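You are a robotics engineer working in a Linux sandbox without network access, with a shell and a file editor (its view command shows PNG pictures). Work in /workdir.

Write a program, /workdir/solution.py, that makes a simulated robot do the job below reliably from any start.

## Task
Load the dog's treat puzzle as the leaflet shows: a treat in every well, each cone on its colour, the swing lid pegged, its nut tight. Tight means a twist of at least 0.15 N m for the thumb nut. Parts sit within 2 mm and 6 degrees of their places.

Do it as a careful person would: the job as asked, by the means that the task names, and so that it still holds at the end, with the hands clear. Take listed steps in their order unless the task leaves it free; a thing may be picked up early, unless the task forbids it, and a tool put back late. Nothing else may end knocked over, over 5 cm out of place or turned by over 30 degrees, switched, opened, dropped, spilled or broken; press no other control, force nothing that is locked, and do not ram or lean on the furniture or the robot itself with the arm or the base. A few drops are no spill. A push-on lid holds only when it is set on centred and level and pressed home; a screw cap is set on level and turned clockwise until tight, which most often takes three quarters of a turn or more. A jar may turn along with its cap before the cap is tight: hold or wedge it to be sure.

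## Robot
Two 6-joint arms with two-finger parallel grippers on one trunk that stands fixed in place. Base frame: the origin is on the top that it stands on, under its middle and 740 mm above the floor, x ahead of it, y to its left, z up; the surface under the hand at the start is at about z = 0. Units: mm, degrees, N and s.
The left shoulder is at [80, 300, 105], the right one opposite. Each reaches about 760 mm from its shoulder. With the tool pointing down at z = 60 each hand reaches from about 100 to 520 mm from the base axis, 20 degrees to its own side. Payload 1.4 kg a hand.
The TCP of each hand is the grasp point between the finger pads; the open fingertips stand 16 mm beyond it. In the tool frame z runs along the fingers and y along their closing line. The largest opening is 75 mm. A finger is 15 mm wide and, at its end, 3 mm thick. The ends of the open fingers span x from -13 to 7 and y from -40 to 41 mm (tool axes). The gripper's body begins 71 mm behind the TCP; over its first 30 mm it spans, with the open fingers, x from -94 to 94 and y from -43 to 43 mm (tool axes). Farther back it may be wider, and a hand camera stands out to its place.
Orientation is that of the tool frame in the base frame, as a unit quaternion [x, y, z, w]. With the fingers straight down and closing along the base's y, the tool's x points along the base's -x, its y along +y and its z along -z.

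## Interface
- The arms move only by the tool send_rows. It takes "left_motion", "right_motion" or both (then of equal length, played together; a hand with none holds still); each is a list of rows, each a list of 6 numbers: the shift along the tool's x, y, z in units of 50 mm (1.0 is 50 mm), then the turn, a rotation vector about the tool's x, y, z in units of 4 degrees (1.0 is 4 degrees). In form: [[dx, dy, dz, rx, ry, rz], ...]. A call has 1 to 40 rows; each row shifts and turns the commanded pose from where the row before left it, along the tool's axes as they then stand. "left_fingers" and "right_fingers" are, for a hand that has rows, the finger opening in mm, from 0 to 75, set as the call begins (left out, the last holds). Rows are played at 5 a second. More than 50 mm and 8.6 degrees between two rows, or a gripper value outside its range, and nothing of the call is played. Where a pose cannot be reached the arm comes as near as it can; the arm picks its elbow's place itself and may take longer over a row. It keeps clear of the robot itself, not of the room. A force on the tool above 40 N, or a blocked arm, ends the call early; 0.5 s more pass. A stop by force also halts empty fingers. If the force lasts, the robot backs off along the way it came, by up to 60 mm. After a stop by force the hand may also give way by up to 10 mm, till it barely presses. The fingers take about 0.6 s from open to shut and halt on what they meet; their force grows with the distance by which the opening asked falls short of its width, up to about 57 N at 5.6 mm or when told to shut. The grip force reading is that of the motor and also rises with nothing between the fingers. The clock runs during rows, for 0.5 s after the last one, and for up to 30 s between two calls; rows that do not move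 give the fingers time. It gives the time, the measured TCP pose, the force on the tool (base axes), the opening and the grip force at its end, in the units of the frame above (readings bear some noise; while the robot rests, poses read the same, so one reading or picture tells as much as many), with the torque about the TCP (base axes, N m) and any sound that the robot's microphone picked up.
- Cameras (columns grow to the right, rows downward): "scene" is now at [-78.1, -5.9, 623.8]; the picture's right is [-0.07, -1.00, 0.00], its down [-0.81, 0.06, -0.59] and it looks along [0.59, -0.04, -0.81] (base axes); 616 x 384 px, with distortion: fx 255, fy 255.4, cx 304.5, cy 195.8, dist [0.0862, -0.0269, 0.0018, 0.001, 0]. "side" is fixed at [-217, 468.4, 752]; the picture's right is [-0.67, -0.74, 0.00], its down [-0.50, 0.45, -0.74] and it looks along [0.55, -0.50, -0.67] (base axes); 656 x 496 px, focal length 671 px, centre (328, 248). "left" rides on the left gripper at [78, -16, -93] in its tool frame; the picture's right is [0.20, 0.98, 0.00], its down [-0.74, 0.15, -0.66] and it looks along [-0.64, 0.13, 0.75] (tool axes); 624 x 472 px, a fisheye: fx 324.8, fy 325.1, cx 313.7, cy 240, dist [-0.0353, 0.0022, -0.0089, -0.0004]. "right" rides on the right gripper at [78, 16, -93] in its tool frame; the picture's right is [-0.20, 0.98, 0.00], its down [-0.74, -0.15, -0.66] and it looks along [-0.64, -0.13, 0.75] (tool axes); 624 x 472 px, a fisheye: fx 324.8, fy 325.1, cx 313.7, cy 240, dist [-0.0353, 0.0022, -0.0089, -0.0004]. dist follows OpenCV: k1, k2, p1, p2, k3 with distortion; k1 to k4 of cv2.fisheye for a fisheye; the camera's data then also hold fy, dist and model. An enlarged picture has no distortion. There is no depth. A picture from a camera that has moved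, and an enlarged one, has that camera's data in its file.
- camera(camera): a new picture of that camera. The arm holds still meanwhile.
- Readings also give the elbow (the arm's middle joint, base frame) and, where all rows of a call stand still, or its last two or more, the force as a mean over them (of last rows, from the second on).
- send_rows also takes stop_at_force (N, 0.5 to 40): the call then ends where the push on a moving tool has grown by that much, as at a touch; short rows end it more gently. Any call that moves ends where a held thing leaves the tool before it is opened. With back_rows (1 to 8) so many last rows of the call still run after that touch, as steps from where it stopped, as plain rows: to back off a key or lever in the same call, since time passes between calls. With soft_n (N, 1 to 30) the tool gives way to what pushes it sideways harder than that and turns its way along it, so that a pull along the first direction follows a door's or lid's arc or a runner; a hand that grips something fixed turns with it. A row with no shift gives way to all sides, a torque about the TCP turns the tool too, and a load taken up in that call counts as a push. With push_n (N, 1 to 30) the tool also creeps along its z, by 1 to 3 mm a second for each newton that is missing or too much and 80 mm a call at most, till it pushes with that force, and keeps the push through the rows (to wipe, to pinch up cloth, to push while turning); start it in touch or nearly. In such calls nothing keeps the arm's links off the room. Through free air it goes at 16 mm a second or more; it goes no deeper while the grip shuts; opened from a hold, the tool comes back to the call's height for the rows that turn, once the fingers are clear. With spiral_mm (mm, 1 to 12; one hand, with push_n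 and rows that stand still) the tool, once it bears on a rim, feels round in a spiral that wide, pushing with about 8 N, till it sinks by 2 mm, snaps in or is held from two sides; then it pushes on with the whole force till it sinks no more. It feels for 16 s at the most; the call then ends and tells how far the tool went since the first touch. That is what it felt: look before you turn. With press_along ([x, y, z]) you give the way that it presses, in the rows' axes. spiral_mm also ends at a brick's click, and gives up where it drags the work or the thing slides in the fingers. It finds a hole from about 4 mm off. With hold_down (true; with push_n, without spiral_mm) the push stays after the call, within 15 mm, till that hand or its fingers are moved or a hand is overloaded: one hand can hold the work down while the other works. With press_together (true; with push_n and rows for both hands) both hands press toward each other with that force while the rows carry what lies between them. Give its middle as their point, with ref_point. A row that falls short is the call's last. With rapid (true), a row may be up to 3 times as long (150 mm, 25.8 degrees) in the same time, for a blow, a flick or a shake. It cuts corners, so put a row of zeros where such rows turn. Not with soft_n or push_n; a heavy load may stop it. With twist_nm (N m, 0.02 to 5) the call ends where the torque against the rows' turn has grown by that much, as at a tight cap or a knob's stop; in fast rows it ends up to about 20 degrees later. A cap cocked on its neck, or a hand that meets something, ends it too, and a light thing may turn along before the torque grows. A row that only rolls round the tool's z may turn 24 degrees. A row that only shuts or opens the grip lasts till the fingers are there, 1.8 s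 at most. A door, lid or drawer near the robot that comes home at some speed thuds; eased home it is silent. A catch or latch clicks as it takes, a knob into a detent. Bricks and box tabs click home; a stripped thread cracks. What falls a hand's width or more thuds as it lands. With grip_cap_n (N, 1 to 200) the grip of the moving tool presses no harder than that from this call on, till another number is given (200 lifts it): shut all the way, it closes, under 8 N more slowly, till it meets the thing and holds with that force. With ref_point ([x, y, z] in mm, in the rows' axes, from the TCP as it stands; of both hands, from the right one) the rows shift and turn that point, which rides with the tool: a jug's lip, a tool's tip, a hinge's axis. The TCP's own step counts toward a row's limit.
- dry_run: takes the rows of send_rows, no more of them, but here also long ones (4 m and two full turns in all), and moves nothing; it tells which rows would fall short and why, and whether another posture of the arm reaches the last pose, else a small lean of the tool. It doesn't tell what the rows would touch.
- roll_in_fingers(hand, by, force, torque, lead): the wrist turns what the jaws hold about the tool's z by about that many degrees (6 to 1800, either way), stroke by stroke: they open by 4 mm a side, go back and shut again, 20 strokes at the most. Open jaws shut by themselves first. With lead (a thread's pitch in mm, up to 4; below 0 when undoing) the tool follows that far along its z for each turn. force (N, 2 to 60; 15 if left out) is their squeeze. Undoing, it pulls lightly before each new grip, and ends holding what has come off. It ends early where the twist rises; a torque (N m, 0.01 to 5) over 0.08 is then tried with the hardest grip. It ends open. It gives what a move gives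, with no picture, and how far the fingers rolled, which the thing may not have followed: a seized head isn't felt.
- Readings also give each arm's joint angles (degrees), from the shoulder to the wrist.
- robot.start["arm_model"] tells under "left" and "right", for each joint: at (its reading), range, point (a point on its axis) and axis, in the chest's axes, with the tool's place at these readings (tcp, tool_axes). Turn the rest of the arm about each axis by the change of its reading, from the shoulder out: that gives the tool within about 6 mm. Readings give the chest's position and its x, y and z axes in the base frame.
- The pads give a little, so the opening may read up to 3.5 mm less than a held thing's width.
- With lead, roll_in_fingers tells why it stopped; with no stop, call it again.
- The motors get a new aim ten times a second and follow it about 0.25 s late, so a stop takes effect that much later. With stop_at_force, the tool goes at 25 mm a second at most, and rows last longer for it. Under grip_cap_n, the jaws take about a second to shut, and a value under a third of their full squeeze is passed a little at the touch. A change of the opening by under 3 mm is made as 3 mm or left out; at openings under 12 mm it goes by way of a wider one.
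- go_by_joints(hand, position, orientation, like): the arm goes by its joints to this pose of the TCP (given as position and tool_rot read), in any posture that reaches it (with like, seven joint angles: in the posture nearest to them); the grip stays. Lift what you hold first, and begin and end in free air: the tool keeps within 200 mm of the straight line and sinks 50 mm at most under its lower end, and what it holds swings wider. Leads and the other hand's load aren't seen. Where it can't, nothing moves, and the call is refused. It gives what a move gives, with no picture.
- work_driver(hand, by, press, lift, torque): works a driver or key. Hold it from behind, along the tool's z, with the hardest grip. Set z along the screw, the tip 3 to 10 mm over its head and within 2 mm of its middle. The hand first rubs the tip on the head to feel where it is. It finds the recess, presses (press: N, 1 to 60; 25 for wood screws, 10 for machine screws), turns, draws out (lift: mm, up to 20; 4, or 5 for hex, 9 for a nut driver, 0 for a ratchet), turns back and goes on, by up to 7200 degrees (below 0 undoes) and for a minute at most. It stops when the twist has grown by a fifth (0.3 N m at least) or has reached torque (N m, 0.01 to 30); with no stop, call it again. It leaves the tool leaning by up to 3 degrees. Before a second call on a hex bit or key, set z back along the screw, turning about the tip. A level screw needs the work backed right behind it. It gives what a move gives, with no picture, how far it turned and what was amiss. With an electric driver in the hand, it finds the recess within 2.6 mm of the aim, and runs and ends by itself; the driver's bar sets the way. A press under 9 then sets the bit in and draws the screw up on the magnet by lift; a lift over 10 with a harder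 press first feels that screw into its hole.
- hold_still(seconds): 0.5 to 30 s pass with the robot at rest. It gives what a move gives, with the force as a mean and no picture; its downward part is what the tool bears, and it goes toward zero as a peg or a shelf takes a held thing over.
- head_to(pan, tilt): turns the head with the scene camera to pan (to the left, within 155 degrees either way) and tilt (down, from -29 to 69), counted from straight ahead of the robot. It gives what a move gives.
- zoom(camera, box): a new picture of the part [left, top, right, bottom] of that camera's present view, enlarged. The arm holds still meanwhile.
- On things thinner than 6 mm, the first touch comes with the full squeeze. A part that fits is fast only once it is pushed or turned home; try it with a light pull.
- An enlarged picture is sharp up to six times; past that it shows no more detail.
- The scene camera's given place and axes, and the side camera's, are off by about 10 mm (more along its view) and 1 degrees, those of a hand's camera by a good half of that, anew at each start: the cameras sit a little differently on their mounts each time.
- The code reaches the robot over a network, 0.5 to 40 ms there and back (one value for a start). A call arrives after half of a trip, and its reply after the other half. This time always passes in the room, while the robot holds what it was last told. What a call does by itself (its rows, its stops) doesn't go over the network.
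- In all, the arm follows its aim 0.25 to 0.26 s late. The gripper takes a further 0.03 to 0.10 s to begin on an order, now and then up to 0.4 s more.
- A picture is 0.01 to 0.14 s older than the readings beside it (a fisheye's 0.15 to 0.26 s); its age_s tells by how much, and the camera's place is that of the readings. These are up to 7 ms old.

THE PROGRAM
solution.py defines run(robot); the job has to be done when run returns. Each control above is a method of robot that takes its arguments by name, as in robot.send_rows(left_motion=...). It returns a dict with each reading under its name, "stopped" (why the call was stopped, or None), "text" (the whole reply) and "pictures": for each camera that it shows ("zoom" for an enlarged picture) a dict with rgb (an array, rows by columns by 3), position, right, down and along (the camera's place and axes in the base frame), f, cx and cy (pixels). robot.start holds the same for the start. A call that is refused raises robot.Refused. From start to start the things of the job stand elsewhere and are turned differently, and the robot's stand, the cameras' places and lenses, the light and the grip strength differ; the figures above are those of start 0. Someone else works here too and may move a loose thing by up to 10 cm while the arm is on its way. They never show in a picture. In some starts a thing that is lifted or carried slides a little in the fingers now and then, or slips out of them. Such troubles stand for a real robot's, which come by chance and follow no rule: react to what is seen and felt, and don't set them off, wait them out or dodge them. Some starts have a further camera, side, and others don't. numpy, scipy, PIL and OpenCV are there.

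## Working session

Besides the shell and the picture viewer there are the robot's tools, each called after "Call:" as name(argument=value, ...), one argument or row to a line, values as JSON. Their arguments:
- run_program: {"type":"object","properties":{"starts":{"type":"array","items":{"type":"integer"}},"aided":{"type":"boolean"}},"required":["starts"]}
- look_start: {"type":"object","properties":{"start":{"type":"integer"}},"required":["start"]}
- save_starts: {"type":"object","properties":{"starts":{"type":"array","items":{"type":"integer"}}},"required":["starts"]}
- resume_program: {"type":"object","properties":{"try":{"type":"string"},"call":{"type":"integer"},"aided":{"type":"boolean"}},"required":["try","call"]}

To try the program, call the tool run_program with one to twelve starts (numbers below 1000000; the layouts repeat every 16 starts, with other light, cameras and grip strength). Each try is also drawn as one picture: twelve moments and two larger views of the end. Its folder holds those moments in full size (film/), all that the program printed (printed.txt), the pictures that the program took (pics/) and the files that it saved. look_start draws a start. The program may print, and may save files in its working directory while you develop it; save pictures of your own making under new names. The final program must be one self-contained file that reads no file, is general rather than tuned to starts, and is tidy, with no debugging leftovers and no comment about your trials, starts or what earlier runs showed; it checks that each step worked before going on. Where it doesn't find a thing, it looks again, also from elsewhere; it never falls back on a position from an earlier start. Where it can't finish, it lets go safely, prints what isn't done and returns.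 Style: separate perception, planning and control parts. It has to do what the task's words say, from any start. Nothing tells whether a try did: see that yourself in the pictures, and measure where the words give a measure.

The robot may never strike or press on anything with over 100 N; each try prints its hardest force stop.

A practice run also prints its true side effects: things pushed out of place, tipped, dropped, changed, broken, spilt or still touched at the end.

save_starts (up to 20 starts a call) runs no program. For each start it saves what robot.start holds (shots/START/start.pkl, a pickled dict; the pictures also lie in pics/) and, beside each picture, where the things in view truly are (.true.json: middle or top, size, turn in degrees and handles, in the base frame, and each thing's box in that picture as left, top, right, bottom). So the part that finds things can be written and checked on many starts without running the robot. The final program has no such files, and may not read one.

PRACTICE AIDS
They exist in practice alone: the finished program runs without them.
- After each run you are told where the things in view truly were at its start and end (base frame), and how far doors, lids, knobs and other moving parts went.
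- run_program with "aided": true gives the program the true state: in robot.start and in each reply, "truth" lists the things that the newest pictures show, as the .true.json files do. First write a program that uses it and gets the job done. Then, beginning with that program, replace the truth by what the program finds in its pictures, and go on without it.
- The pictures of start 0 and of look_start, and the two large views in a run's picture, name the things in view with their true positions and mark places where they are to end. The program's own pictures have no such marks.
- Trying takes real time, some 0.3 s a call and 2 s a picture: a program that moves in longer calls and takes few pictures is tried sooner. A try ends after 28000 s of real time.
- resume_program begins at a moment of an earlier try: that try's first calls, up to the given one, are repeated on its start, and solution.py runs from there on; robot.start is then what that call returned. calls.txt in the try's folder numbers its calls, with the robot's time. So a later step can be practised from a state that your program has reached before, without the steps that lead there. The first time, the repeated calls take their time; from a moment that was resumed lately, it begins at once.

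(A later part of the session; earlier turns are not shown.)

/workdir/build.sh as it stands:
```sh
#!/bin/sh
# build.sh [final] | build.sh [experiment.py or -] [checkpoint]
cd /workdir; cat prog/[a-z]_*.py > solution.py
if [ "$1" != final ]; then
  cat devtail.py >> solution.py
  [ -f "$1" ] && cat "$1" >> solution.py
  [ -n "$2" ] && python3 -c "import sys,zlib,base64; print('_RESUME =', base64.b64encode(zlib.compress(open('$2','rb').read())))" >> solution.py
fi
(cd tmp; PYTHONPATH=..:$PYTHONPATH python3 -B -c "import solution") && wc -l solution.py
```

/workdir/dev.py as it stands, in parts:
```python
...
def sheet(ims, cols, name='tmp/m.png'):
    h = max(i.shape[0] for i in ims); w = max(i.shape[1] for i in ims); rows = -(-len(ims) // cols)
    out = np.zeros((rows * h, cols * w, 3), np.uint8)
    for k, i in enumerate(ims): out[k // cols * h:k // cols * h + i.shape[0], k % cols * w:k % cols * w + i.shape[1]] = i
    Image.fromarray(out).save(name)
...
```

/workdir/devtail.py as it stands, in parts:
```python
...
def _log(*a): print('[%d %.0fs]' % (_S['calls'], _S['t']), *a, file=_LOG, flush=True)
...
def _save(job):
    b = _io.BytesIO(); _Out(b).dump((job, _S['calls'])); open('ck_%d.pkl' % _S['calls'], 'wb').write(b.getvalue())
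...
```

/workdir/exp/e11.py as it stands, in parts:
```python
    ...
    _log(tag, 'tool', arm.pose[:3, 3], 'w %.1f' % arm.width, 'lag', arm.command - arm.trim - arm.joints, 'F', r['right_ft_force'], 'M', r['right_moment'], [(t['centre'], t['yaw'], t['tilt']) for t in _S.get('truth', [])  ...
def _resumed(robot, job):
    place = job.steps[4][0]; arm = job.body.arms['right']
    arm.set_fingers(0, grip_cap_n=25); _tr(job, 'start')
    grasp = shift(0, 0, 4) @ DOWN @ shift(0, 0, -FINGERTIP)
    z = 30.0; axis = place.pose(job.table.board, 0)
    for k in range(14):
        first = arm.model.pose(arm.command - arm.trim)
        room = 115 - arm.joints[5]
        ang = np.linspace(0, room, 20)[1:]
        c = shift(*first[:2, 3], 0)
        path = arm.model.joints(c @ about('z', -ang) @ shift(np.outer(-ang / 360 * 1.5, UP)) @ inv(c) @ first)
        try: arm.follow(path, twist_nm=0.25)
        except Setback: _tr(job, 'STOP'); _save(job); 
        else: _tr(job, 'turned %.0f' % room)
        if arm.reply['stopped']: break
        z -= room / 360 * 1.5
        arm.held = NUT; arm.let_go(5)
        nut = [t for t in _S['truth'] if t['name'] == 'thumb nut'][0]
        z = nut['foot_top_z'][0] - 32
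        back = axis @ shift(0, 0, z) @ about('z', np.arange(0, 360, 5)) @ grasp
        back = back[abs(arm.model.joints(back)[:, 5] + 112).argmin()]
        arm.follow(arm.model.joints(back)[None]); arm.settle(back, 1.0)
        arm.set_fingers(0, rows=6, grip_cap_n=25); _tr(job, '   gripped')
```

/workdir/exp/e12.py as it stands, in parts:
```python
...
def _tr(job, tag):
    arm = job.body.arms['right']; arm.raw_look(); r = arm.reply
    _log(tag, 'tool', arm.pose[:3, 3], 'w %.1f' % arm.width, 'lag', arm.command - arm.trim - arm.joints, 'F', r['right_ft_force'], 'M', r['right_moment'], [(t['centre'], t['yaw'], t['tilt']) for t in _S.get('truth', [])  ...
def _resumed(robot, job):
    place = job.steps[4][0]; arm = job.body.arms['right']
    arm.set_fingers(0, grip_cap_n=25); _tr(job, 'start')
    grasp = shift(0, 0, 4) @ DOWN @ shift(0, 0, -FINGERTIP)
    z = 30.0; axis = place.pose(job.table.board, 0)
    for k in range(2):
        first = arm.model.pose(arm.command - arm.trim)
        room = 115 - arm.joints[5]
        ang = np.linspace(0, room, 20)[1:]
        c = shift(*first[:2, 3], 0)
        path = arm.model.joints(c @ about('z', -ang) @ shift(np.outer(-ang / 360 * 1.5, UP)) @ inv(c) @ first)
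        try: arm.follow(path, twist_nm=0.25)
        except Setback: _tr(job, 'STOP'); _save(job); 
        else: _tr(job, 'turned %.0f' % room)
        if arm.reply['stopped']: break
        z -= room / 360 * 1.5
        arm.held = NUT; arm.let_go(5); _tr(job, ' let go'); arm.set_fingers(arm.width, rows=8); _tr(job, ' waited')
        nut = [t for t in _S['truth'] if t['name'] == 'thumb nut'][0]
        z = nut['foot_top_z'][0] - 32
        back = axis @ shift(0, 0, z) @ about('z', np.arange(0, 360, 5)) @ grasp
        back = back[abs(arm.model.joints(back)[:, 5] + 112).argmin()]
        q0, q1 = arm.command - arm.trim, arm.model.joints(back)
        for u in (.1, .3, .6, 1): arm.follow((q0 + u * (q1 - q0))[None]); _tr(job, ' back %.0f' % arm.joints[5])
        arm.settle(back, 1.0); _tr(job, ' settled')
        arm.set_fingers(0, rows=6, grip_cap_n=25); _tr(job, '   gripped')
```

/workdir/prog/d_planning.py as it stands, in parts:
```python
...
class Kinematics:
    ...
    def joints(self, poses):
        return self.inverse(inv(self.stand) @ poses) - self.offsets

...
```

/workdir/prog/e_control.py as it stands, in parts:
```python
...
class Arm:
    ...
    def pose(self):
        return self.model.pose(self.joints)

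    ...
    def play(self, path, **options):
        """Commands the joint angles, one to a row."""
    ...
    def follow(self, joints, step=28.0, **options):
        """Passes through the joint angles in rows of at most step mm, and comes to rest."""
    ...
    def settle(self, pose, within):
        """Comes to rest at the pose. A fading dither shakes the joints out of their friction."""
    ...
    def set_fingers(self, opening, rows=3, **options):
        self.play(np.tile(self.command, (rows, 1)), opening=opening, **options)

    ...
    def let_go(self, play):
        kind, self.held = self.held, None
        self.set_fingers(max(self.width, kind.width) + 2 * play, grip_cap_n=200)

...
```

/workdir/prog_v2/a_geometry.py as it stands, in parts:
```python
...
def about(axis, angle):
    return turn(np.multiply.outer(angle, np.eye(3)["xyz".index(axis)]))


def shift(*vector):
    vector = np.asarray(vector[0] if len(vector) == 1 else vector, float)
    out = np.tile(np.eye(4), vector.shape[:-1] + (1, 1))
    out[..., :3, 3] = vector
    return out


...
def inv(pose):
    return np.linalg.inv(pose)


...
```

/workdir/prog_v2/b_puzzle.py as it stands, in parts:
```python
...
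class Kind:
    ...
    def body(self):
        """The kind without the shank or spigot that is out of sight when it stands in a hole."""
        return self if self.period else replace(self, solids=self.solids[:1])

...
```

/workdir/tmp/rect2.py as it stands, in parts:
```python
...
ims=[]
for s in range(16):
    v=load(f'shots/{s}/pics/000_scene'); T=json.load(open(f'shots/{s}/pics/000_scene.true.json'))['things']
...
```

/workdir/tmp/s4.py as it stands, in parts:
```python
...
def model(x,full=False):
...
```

```bash
cd /workdir && cut -c1-330 runs/023_start5/trace.txt | grep -vE "settle \[|allow" | sed -E 's/lag.*M \[[^]]*\]//'; PYTHONPATH=.:$PYTHONPATH python3 - <<'EOF'
exec(open('dev.py').read())
P=sorted(glob.glob('runs/023_start5/pics/*right.png'),key=lambda p:int(p.split('/')[-1].split('_')[0]))
P=[p for p in P if '/000' not in p]
sheet([cv2.resize(np.array(Image.open(p).convert('RGB'))[110:350,190:430],None,fx=2,fy=2,interpolation=cv2.INTER_CUBIC) for p in P[1:9]],4)
EOF
```

```text
[439 633s] start tool [281.  -89.3  82. ] w 38.5  [([281.0, -54.0, 33.0], -175.0, 0), ([284.0, -89.0, 72.0], 117.0, 0)]
[441 638s] turned 121 tool [280.8 -90.5  81.1] w 38.5  [([281.0, -53.0, 33.0], -175.0, 0), ([284.0, -89.0, 72.0], -3.0, 0)]
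[443 640s]  let go tool [281.7 -91.9  81.3] w 48.6  [([281.0, -53.0, 33.0], -175.0, 0), ([284.0, -89.0, 72.0], -3.0, 0)]
[445 643s]  waited tool [281.7 -92.   81.3] w 48.6  [([281.0, -53.0, 33.0], -175.0, 0), ([284.0, -89.0, 72.0], -3.0, 0)]
[447 644s]  back 85 tool [271.9 -88.5  77.4] w 48.6  [([281.0, -53.0, 33.0], -175.0, 0), ([284.0, -89.0, 72.0], 15.0, 0)]
[449 646s]  back 42 tool [ 236.3 -108.9   75.9] w 48.6  [([281.0, -54.0, 33.0], -175.0, 0), ([284.0, -89.0, 72.0], 101.0, 0)]
[451 650s]  back -23 tool [ 246.1 -134.8   79. ] w 48.6  [([281.0, -54.0, 33.0], -175.0, 0), ([284.0, -89.0, 72.0], 101.0, 0)]
[453 654s]  back -109 tool [283.3 -91.1  84.9] w 48.6  [([281.0, -53.0, 33.0], -175.0, 0), ([284.0, -89.0, 72.0], -129.0, 0)]
[455 657s]  settled tool [280.2 -89.8  82.3] w 48.6  [([281.0, -53.0, 33.0], -175.0, 0), ([284.0, -89.0, 72.0], -129.0, 0)]
[457 659s]    gripped tool [280.3 -89.8  82.6] w 38.2  [([281.0, -53.0, 33.0], -175.0, 0), ([284.0, -89.0, 72.0], -129.0, 0)]
[459 668s] turned 225 tool [281.  -91.   81.5] w 38.2  [([281.0, -53.0, 33.0], -175.0, 0), ([284.0, -89.0, 72.0], 8.0, 0)]
[461 669s]  let go tool [279.8 -90.8  81.4] w 48.2  [([281.0, -53.0, 33.0], -175.0, 0), ([284.0, -89.0, 72.0], 6.0, 0)]
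[463 671s]  waited tool [279.9 -90.8  81.4] w 48.2  [([281.0, -53.0, 33.0], -175.0, 0), ([284.0, -89.0, 72.0], 6.0, 0)]
[465 672s]  back 80 tool [272.5 -90.9  82.1] w 48.2  [([281.0, -53.0, 33.0], -175.0, 0), ([284.0, -89.0, 72.0], 23.0, 0)]
[467 675s]  back 37 tool [ 239.  -111.2   81.6] w 48.2  [([281.0, -53.0, 33.0], -175.0, 0), ([284.0, -89.0, 72.0], 107.0, 0)]
[469 678s]  back -26 tool [ 249.8 -135.6   80.3] w 48.2  [([281.0, -53.0, 33.0], -175.0, 0), ([284.0, -89.0, 72.0], 107.0, 0)]
[471 682s]  back -109 tool [284.1 -93.5  81.9] w 48.2  [([280.0, -53.0, 33.0], -175.0, 0), ([283.0, -88.0, 72.0], -128.0, 0)]
[473 685s]  settled tool [279.4 -90.   80.1] w 48.2  [([280.0, -53.0, 33.0], -175.0, 0), ([283.0, -88.0, 72.0], -128.0, 0)]
[475 687s]    gripped tool [279.8 -89.8  80.1] w 38.2  [([280.0, -53.0, 33.0], -175.0, 0), ([283.0, -89.0, 73.0], -127.0, 0)]
```

View /workdir/tmp/m.png

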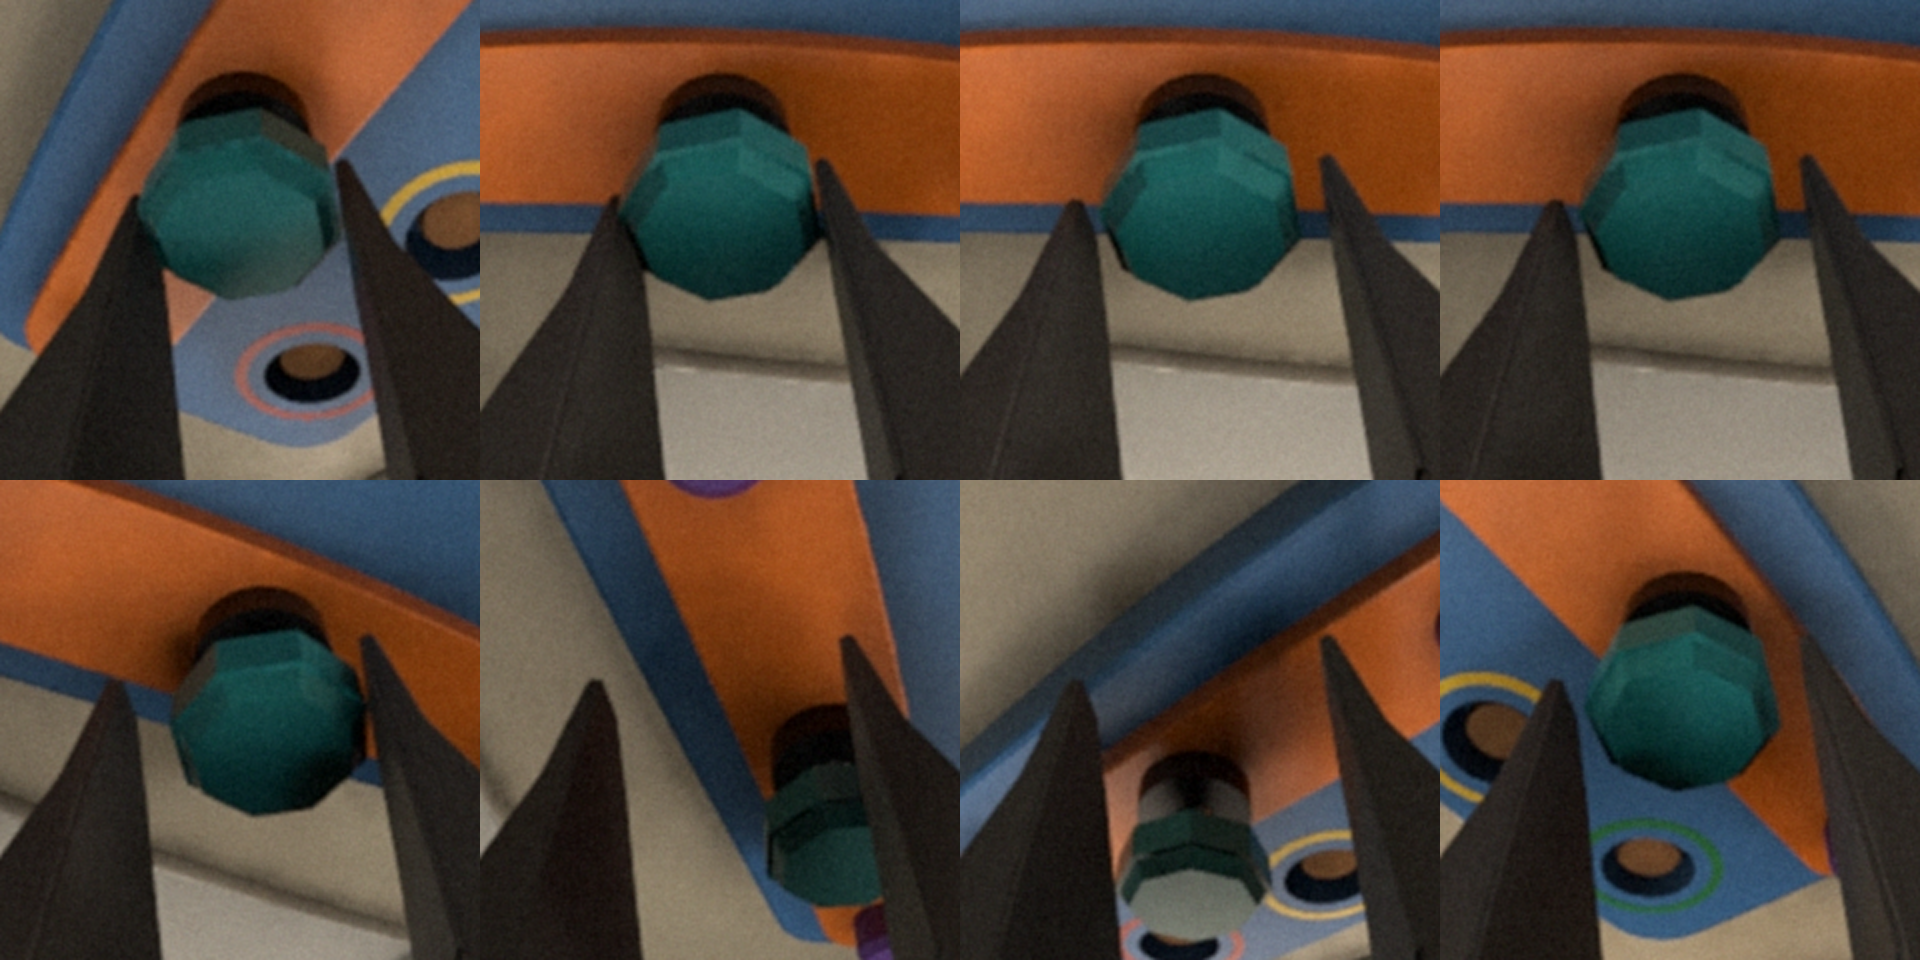

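```bash
cd /workdir && python3 - <<'EOF'
s=open('exp/e11.py').read()
s=s.replace("range(14)","range(16)").replace("arm.let_go(5)","arm.let_go(7)")
s=s.replace("arm.follow(arm.model.joints(back)[None]); arm.settle(back, 1.0)","""ang = np.linspace(arm.joints[5] + 112, 0, 30)
        arm.follow(arm.model.joints(axis @ about('z', -ang) @ inv(axis) @ back)); arm.settle(back, 1.0)
        if k in (7, 8): _save(job)""")
s=s.replace("        if arm.reply['stopped']: break\n","""        if arm.reply['stopped']:
            arm.set_fingers(0, rows=5); _tr(job, 'rested')
            for a in range(8):
                arm.play(arm.command[None] + [0, 0, 0, 0, 0, 1.5]); _tr(job, 'more')
            break
""")
open('exp/e12.py','w').write(s)
EOF
./build.sh exp/e12.py runs/020_start5/ck_437.pkl
```

```text
1834 solution.py
```

Call:
resume_program(
  try="runs/020_start5",
  call=437,
  aided=true,
)

```text
start 5: the program ran to its end; ended at 882 s after 93 calls; force stops 0; side effects: puzzle knob is still touched; picture: runs/024_start5/film.png
truly, at the start (base frame, mm): puzzle board middle [281.0, -54.0, 33.0], turned -175.0 degrees; round dog treat middle [417.0, 345.0, 12.0], turned 96.0 degrees; round dog treat middle [202.0, 86.0, 8.0], turned -40.0 degrees; round dog treat middle [107.0, 99.0, 8.0], turned -34.0 degrees; round dog treat middle [315.0, 133.0, 12.0], turned 162.0 degrees; round dog treat middle [348.0, 213.0, 12.0], turned 70.0 degrees; red hiding cone middle [363.0, 332.0, 24.0], turned -10.0 degrees; yellow hiding cone middle [441.0, 255.0, 24.0], turned 44.0 degrees; green hiding cone middle [392.0, 126.0, 24.0], turned -63.0 degrees; swing lid middle [402.0, -351.0, 10.0], turned -93.0 degrees; spacer ring middle [336.0, -268.0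, 9.0], turned -93.0 degrees; locking peg middle [296.0, -366.0, 25.0], turned -93.0 degrees; locking peg middle [293.0, -428.0, 25.0], turned -93.0 degrees; thumb nut middle [279.0, -244.0, 15.0], turned 163.0 degrees; treat puzzle parts tray middle [350.0, 235.0, 6.0], turned -90.0 degrees; treat puzzle parts tray middle [342.0, -348.0, 9.0], turned -93.0 degrees
truly, at the end (base frame, mm): puzzle board middle [281.0, -54.0, 33.0], turned -175.0 degrees; round dog treat middle [201.0, -19.0, 17.0], turned -57.0 degrees; round dog treat middle [276.0, -13.0, 17.0], turned -16.0 degrees; round dog treat middle [352.0, -7.0, 17.0], turned -22.0 degrees; red hiding cone middle [363.0, 332.0, 24.0], turned -10.0 degrees; yellow hiding cone middle [441.0, 255.0, 24.0], turned 44.0 degrees; green hiding cone middle [392.0, 126.0, 24.0], turned -63.0 degrees; swing lid middle [284.0, -89.0, 38.0], turned 5.0 degrees; spacer ring middle [284.0, -89.0, 48.0], turned -57.0 degrees; locking peg middle [194.0, -97.0, 40.0], turned -26.0 degrees; locking peg middle [373.0, -82.0, 40.0], turned 7.0 degrees; thumb nut middle [284.0, -89.0, 63.0], turned 103.0 degrees; teal t-shirt middle [184.0, 546.0, 46.0], its own corners (two of the hem, then the upper outer ends) [[141.0, 448.0, 2.0], [160.0, 480.0, 1.0], [224.0, 450.0, 30.0], [209.0, 450.0, 4.0]], the middle of its top edge [205.0, 605.0, 79.0], 13% lying open; treat puzzle parts tray middle [342.0, -348.0, 9.0], turned -93.0 degrees; treat puzzle leaflet middle [605.0, -56.0, 133.0], turned -91.0 degrees; treat puzzle parts tray middle [350.0, 235.0, 6.0], turned -90.0 degrees
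```

```bash
cd /workdir && cut -c1-330 runs/024_start5/trace.txt | grep -vE "settle \[|allow.*\]$|gripped"; ls runs/024_start5/ck*
```

```text
[439 633s] start tool [281.  -89.3  82. ] w 38.5 lag [ 0.1  0.5  0.9 -1.2 -0.3 -0.2] F [1.4, 0.1, 4.4] M [0.07, 0.12, -0.02] [([281.0, -54.0, 33.0], -175.0, 0), ([284.0, -89.0, 72.0], 117.0, 0)]
[441 638s] turned 121 tool [281.  -90.6  81.1] w 38.5 lag [ 0.2  0.5  0.9 -1.3 -0.4  0.6] F [1.2, -1.1, 3.8] M [-0.07, -0.05, 0.08] [([281.0, -53.0, 33.0], -175.0, 0), ([284.0, -89.0, 72.0], -2.0, 0)]
[448 663s] turned 225 tool [281.3 -91.6  79.6] w 38.2 lag [ 0.1 -0.2  0.1 -0.1 -0.5  0.5] F [1.6, 1.5, 0.3] M [-0.05, 0.05, 0.0] [([281.0, -53.0, 33.0], -175.0, 0), ([284.0, -89.0, 71.0], 132.0, 0)]
[455 687s] turned 225 tool [281.4 -91.8  80.1] w 38.9 lag [ 0.2 -0.1 -0.   0.1 -0.5  0.4] F [1.3, 0.6, 1.6] M [-0.06, -0.04, 0.04] [([281.0, -54.0, 33.0], -175.0, 0), ([284.0, -89.0, 70.0], -90.0, 0)]
[462 711s] turned 225 tool [281.7 -91.9  77.4] w 38.2 lag [ 0.2 -0.3  0.2  0.1 -0.6  0.6] F [1.2, 0.4, 0.6] M [-0.06, -0.3, 0.04] [([281.0, -54.0, 33.0], -175.0, 0), ([284.0, -89.0, 69.0], 43.0, 0)]
[469 734s] turned 225 tool [281.  -90.8  77.7] w 38.9 lag [-0.1 -0.   0.2 -0.3 -0.5  0. ] F [1.6, 0.9, 1.3] M [-0.19, 0.11, 0.06] [([281.0, -54.0, 33.0], -175.0, 0), ([284.0, -89.0, 68.0], 179.0, 0)]
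[476 758s] turned 225 tool [281.2 -91.5  77.3] w 38.2 lag [-0.  -0.2  0.2 -0.  -0.6  0.4] F [2.0, 0.2, 1.2] M [-0.05, -0.13, 0.02] [([281.0, -54.0, 33.0], -175.0, 0), ([284.0, -89.0, 67.0], -47.0, 0)]
[483 782s] turned 225 tool [281.4 -91.7  74.9] w 38.9 lag [ 0.2 -0.3  0.3 -0.2 -0.4  0.4] F [1.6, 1.1, 2.1] M [-0.01, -0.08, 0.06] [([281.0, -54.0, 33.0], -175.0, 0), ([284.0, -89.0, 66.0], 89.0, 0)]
[490 806s] turned 225 tool [281.9 -91.9  74.8] w 38.2 lag [ 0.2 -0.4  0.5 -0.3 -0.4  0.7] F [0.5, 0.9, -0.1] M [0.0, -0.3, 0.06] [([281.0, -54.0, 33.0], -175.0, 0), ([284.0, -89.0, 65.0], -137.0, 0)]
[497 830s] turned 225 tool [281.5 -91.8  72.6] w 38.9 lag [ 0.2 -0.1 -0.1  0.2 -0.4  0.2] F [2.5, 1.5, -0.5] M [-0.29, 0.24, 0.01] [([281.0, -54.0, 33.0], -175.0, 0), ([284.0, -89.0, 64.0], 0.0, 0)]
[504 853s] turned 225 tool [281.6 -91.7  73.2] w 38.2 lag [ 0.2 -0.3  0.4 -0.3 -0.5  0.4] F [-0.6, -0.9, 0.5] M [0.1, -0.48, 0.03] [([281.0, -54.0, 33.0], -175.0, 0), ([284.0, -89.0, 64.0], 134.0, 0)]
[511 875s] send_rows | right joints allow a turn about the tool's z of: [210.0, -30.0] stopped in row 6 (right hand): the torque grew by the amount asked; the commanded pose is now the measured one
[511 875s] SETBACK the right arm was stopped: stopped in row 6 (right hand): the torque grew by the amount asked; the commanded pose is now the measured one
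[512 875s] STOP tool [280.5 -89.5  72. ] w 38.9 lag [ 0.6 -0.9  0.9 -0.8  0.4  1.1] F [-0.1, 2.5, 1.8] M [0.1, -0.18, -0.09] [([281.0, -54.0, 33.0], -175.0, 0), ([284.0, -89.0, 63.0], 105.0, 0)]
[514 876s] rested tool [280.4 -89.2  71.8] w 38.9 lag [ 0.5 -0.9  0.9 -0.8  0.4  1. ] F [0.3, 0.8, 1.2] M [-0.09, 0.06, -0.04] [([281.0, -54.0, 33.0], -175.0, 0), ([284.0, -89.0, 63.0], 105.0, 0)]
[516 877s] more tool [280.8 -89.7  71.9] w 38.9 lag [ 0.7 -0.9  0.9 -0.7  0.5  2.4] F [1.9, 3.4, 1.2] M [-0.13, 0.05, 0.07] [([281.0, -54.0, 33.0], -175.0, 0), ([284.0, -89.0, 63.0], 105.0, 0)]
[518 878s] more tool [280.1 -89.5  71.9] w 38.9 lag [ 0.6 -1.   1.  -0.8  0.5  3.6] F [1.6, 0.3, -0.6] M [-0.22, 0.19, 0.23] [([281.0, -54.0, 33.0], -175.0, 0), ([284.0, -89.0, 63.0], 105.0, 0)]
[520 879s] more tool [280.2 -89.4  71.7] w 38.9 lag [ 0.6 -1.   1.  -0.7  0.4  4. ] F [2.1, 1.8, 0.2] M [-0.29, 0.31, 0.27] [([281.0, -54.0, 33.0], -175.0, 0), ([284.0, -89.0, 63.0], 105.0, 0)]
[522 879s] more tool [280.4 -89.5  71.7] w 38.5 lag [ 0.7 -0.9  0.8 -0.2  0.4  4.2] F [2.9, 2.7, 1.5] M [-0.28, 0.38, 0.22] [([281.0, -54.0, 33.0], -175.0, 0), ([284.0, -89.0, 63.0], 104.0, 0)]
[524 880s] more tool [279.9 -89.4  71.8] w 38.5 lag [ 0.6 -1.   1.  -0.1  0.4  3.9] F [4.2, 4.9, 1.7] M [-0.32, 0.25, 0.2] [([281.0, -54.0, 33.0], -175.0, 0), ([284.0, -89.0, 63.0], 103.0, 0)]
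[526 881s] more tool [279.2 -89.4  71.4] w 38.5 lag [ 0.5 -1.   0.9  0.1  0.3  3.9] F [1.1, 0.7, 0.3] M [-0.38, 0.32, 0.15] [([281.0, -54.0, 33.0], -175.0, 0), ([284.0, -89.0, 63.0], 103.0, 0)]
[528 882s] more tool [278.6 -87.9  71.5] w 38.2 lag [ 0.3 -0.9  0.9  0.5  0.4  4.3] F [5.4, 4.6, 0.3] M [-0.32, 0.36, 0.29] [([281.0, -54.0, 33.0], -175.0, 0), ([284.0, -89.0, 63.0], 103.0, 0)]
[530 882s] more tool [279.3 -89.7  71.4] w 38.2 lag [ 0.6 -0.7  0.6  0.9  0.2  4.5] F [1.8, 1.1, -0.2] M [-0.28, 0.28, 0.42] [([281.0, -54.0, 33.0], -175.0, 0), ([284.0, -89.0, 63.0], 103.0, 0)]
runs/024_start5/ck_493.pkl
runs/024_start5/ck_500.pkl
runs/024_start5/ck_512.pkl
```

```bash
cd /workdir && python3 - <<'EOF'
s=open('exp/e11.py').read()
s=s[:s.index('def _resumed')]+'''def _resumed(robot, job):
    place = job.steps[4][0]; arm = job.body.arms['right']
    arm.command = arm.joints + arm.trim * 0
    arm.set_fingers(0, grip_cap_n=200); _tr(job, 'start')
    first = arm.model.pose(arm.joints); c = shift(*first[:2, 3], 0)
    for a in [*range(3, 34, 3), 28, 22, 16, 10, 4, -2, -8, -14]:
        arm.play(np.tile(arm.model.joints(c @ about('z', -a) @ inv(c) @ first) + arm.trim, (4, 1))); _tr(job, 'a %d' % a)
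        for l in arm.reply['text'].split('\\n'):
            if 'sound' in l or 'hear' in l: _log(l)
'''
open('exp/e13.py','w').write(s)
EOF
./build.sh exp/e13.py runs/024_start5/ck_512.pkl
```

```text
1814 solution.py
```

Call:
resume_program(
  try="runs/024_start5",
  call=512,
  aided=true,
)

```text
start 5: the program ran to its end; ended at 901 s after 40 calls; force stops 0; side effects: puzzle knob is still touched; picture: runs/025_start5/film.png
truly, at the start (base frame, mm): puzzle board middle [281.0, -54.0, 33.0], turned -175.0 degrees; round dog treat middle [417.0, 345.0, 12.0], turned 96.0 degrees; round dog treat middle [202.0, 86.0, 8.0], turned -40.0 degrees; round dog treat middle [107.0, 99.0, 8.0], turned -34.0 degrees; round dog treat middle [315.0, 133.0, 12.0], turned 162.0 degrees; round dog treat middle [348.0, 213.0, 12.0], turned 70.0 degrees; red hiding cone middle [363.0, 332.0, 24.0], turned -10.0 degrees; yellow hiding cone middle [441.0, 255.0, 24.0], turned 44.0 degrees; green hiding cone middle [392.0, 126.0, 24.0], turned -63.0 degrees; swing lid middle [402.0, -351.0, 10.0], turned -93.0 degrees; spacer ring middle [336.0, -268.0, 9.0], turned -93.0 degrees; locking peg middle [296.0, -366.0, 25.0], turned -93.0 degrees; locking peg middle [293.0, -428.0, 25.0], turned -93.0 degrees; thumb nut middle [279.0, -244.0, 15.0], turned 163.0 degrees; treat puzzle parts tray middle [350.0, 235.0, 6.0], turned -90.0 degrees; treat puzzle parts tray middle [342.0, -348.0, 9.0], turned -93.0 degrees
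truly, at the end (base frame, mm): puzzle board middle [279.0, -46.0, 33.0], turned -179.0 degrees; round dog treat middle [202.0, -5.0, 17.0], turned -61.0 degrees; round dog treat middle [277.0, -5.0, 17.0], turned -20.0 degrees; round dog treat middle [354.0, -4.0, 17.0], turned -26.0 degrees; red hiding cone middle [363.0, 332.0, 24.0], turned -10.0 degrees; yellow hiding cone middle [441.0, 255.0, 24.0], turned 44.0 degrees; green hiding cone middle [392.0, 126.0, 24.0], turned -63.0 degrees; swing lid middle [280.0, -82.0, 38.0], turned 0.0 degrees; spacer ring middle [280.0, -82.0, 48.0], turned -62.0 degrees; locking peg middle [189.0, -83.0, 40.0], turned -30.0 degrees; locking peg middle [369.0, -81.0, 40.0], turned 3.0 degrees; thumb nut middle [280.0, -82.0, 64.0], turned 123.0 degrees; teal t-shirt middle [184.0, 546.0, 46.0], its own corners (two of the hem, then the upper outer ends) [[141.0, 448.0, 2.0], [160.0, 480.0, 1.0], [224.0, 450.0, 30.0], [209.0, 450.0, 4.0]], the middle of its top edge [205.0, 605.0, 79.0], 13% lying open; treat puzzle parts tray middle [342.0, -348.0, 9.0], turned -93.0 degrees; treat puzzle leaflet middle [605.0, -56.0, 133.0], turned -91.0 degrees; treat puzzle parts tray middle [350.0, 235.0, 6.0], turned -90.0 degrees
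```

```bash
cd /workdir && cut -c1-330 runs/025_start5/trace.txt | sed -E 's/F \[[^]]*\]//; s/\.0,/,/g; s/\.0\]/]/g'
```

```text
[514 876s] start tool [280.4 -89.5  71.7] w 38.5 lag [ 0.6 -0.9  0.9 -0.8  0.5  1. ]  M [0, 0.01, -0.07] [([281, -54, 33], -175, 0), ([284, -89, 63], 105, 0)]
[516 877s] a 3 tool [280.2 -89.4  71.6] w 38.5 lag [ 0.3  0.   0.1 -0.5  0.7  2.4]  M [0.4, -0.57, 0.09] [([281, -53, 33], -175, 0), ([283, -89, 63], 105, 0)]
[518 879s] a 6 tool [280.1 -89.   71.8] w 38.5 lag [ 0.1  0.1  0.  -0.5  0.7  2.9]  M [0.34, -0.44, 0.23] [([280, -52, 33], -176, 0), ([283, -88, 63], 103, 0)]
[520 880s] a 9 tool [279.1 -87.3  71.9] w 38.5 lag [ 0.1 -0.2  0.5 -0.9  1.2  2.9]  M [0.27, -0.54, 0.25] [([279, -51, 33], -177, 0), ([282, -87, 64], 100, 0)]
[522 881s] a 12 tool [278.7 -86.9  71.7] w 38.5 lag [-0.1  0.1  0.1 -0.5  1.2  3.4]  M [0.36, -0.48, 0.25] [([279, -50, 33], -177, 0), ([281, -86, 63], 98, 0)]
[524 883s] a 15 tool [277.4 -84.9  71.6] w 38.5 lag [-0.3 -0.2  0.4 -0.6  1.7  3.2]  M [0.35, -0.52, 0.3] [([279, -48, 33], -178, 0), ([280, -84, 64], 95, 0)]
[526 884s] a 18 tool [276.5 -83.5  71.8] w 38.5 lag [-0.5 -0.   0.3 -0.6  1.9  3.7]  M [0.11, -0.24, 0.32] [([278, -46, 33], -179, 0), ([279, -82, 63], 93, 0)]
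[528 885s] a 21 tool [276.  -82.3  71.7] w 38.5 lag [-0.7 -0.1  0.5 -0.6  2.   3.7]  M [0.27, -0.55, 0.44] [([278, -45, 33], -180, 0), ([278, -81, 64], 90, 0)]
[530 887s] a 24 tool [275.7 -81.9  71.5] w 38.5 lag [-0.8 -0.   0.3 -0.4  2.1  3.9]  M [0.26, -0.47, 0.43] [([278, -45, 33], -180, 0), ([278, -81, 63], 88, 0)]
[532 888s] a 27 tool [275.8 -82.   71.7] w 38.5 lag [-0.8 -0.1  0.4 -0.5  2.1  4.1]  M [0.19, -0.35, 0.45] [([278, -45, 33], 180, 0), ([278, -81, 63], 85, 0)]
[534 889s] a 30 tool [275.9 -81.   71.6] w 38.5 lag [-0.7 -0.1  0.4 -0.4  2.5  4.6]  M [0.35, -0.61, 0.57] [([278, -44, 33], 179, 0), ([278, -80, 63], 83, 0)]
[536 891s] a 33 tool [275.9 -80.1  71.4] w 38.5 lag [-0.8 -0.3  0.6 -0.5  2.6  4.9]  M [0.19, -0.11, 0.58] [([278, -43, 33], 179, 0), ([277, -79, 63], 81, 0)]
[538 892s] a 28 tool [276.  -80.1  71.4] w 38.5 lag [-0.4 -0.8  1.3 -0.5  2.7  0.6]  M [0.18, -0.48, -0.07] [([278, -43, 33], 179, 0), ([277, -79, 63], 81, 0)]
[540 893s] a 22 tool [276.1 -80.9  71.4] w 38.5 lag [ 0.  -1.2  1.8 -0.7  2.8 -2.2]  M [-0.01, -0.19, -0.4] [([278, -44, 33], 179, 0), ([278, -80, 63], 84, 0)]
[542 895s] a 16 tool [277.5 -82.5  71.7] w 38.2 lag [ 0.3 -0.9  1.5 -0.6  2.7 -1.5]  M [-0.41, 0.15, -0.41] [([279, -46, 33], -179, 0), ([279, -82, 63], 90, 0)]
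[544 896s] a 10 tool [277.4 -82.7  71.7] w 38.2 lag [ 0.3 -0.7  1.3 -0.5  2.8 -0.8]  M [-0.41, 0.15, -0.25] [([279, -46, 33], -179, 0), ([279, -82, 63], 97, 0)]
[546 897s] a 4 tool [277.4 -82.8  71.6] w 38.2 lag [ 0.4 -1.   1.6 -0.9  2.9 -0.2]  M [0.02, 0.15, -0.19] [([279, -46, 33], -179, 0), ([280, -82, 63], 104, 0)]
[548 899s] a -2 tool [277.3 -82.9  71.6] w 38.2 lag [ 0.3 -1.   1.6 -1.   2.8  0.1]  M [-0.03, 0.16, -0.12] [([279, -46, 33], -179, 0), ([280, -82, 63], 110, 0)]
[550 900s] a -8 tool [277.2 -83.2  71.6] w 38.2 lag [ 0.4 -0.8  1.5 -1.1  3.   1.1]  M [-0.44, 0.09, -0.08] [([279, -46, 33], -179, 0), ([280, -82, 64], 117, 0)]
[552 901s] a -14 tool [277.1 -83.3  71.6] w 38.2 lag [ 0.4 -0.9  1.5 -1.2  2.9  1.2]  M [-0.44, 0.33, -0.08] [([279, -46, 33], -179, 0), ([280, -82, 64], 123, 0)]
```

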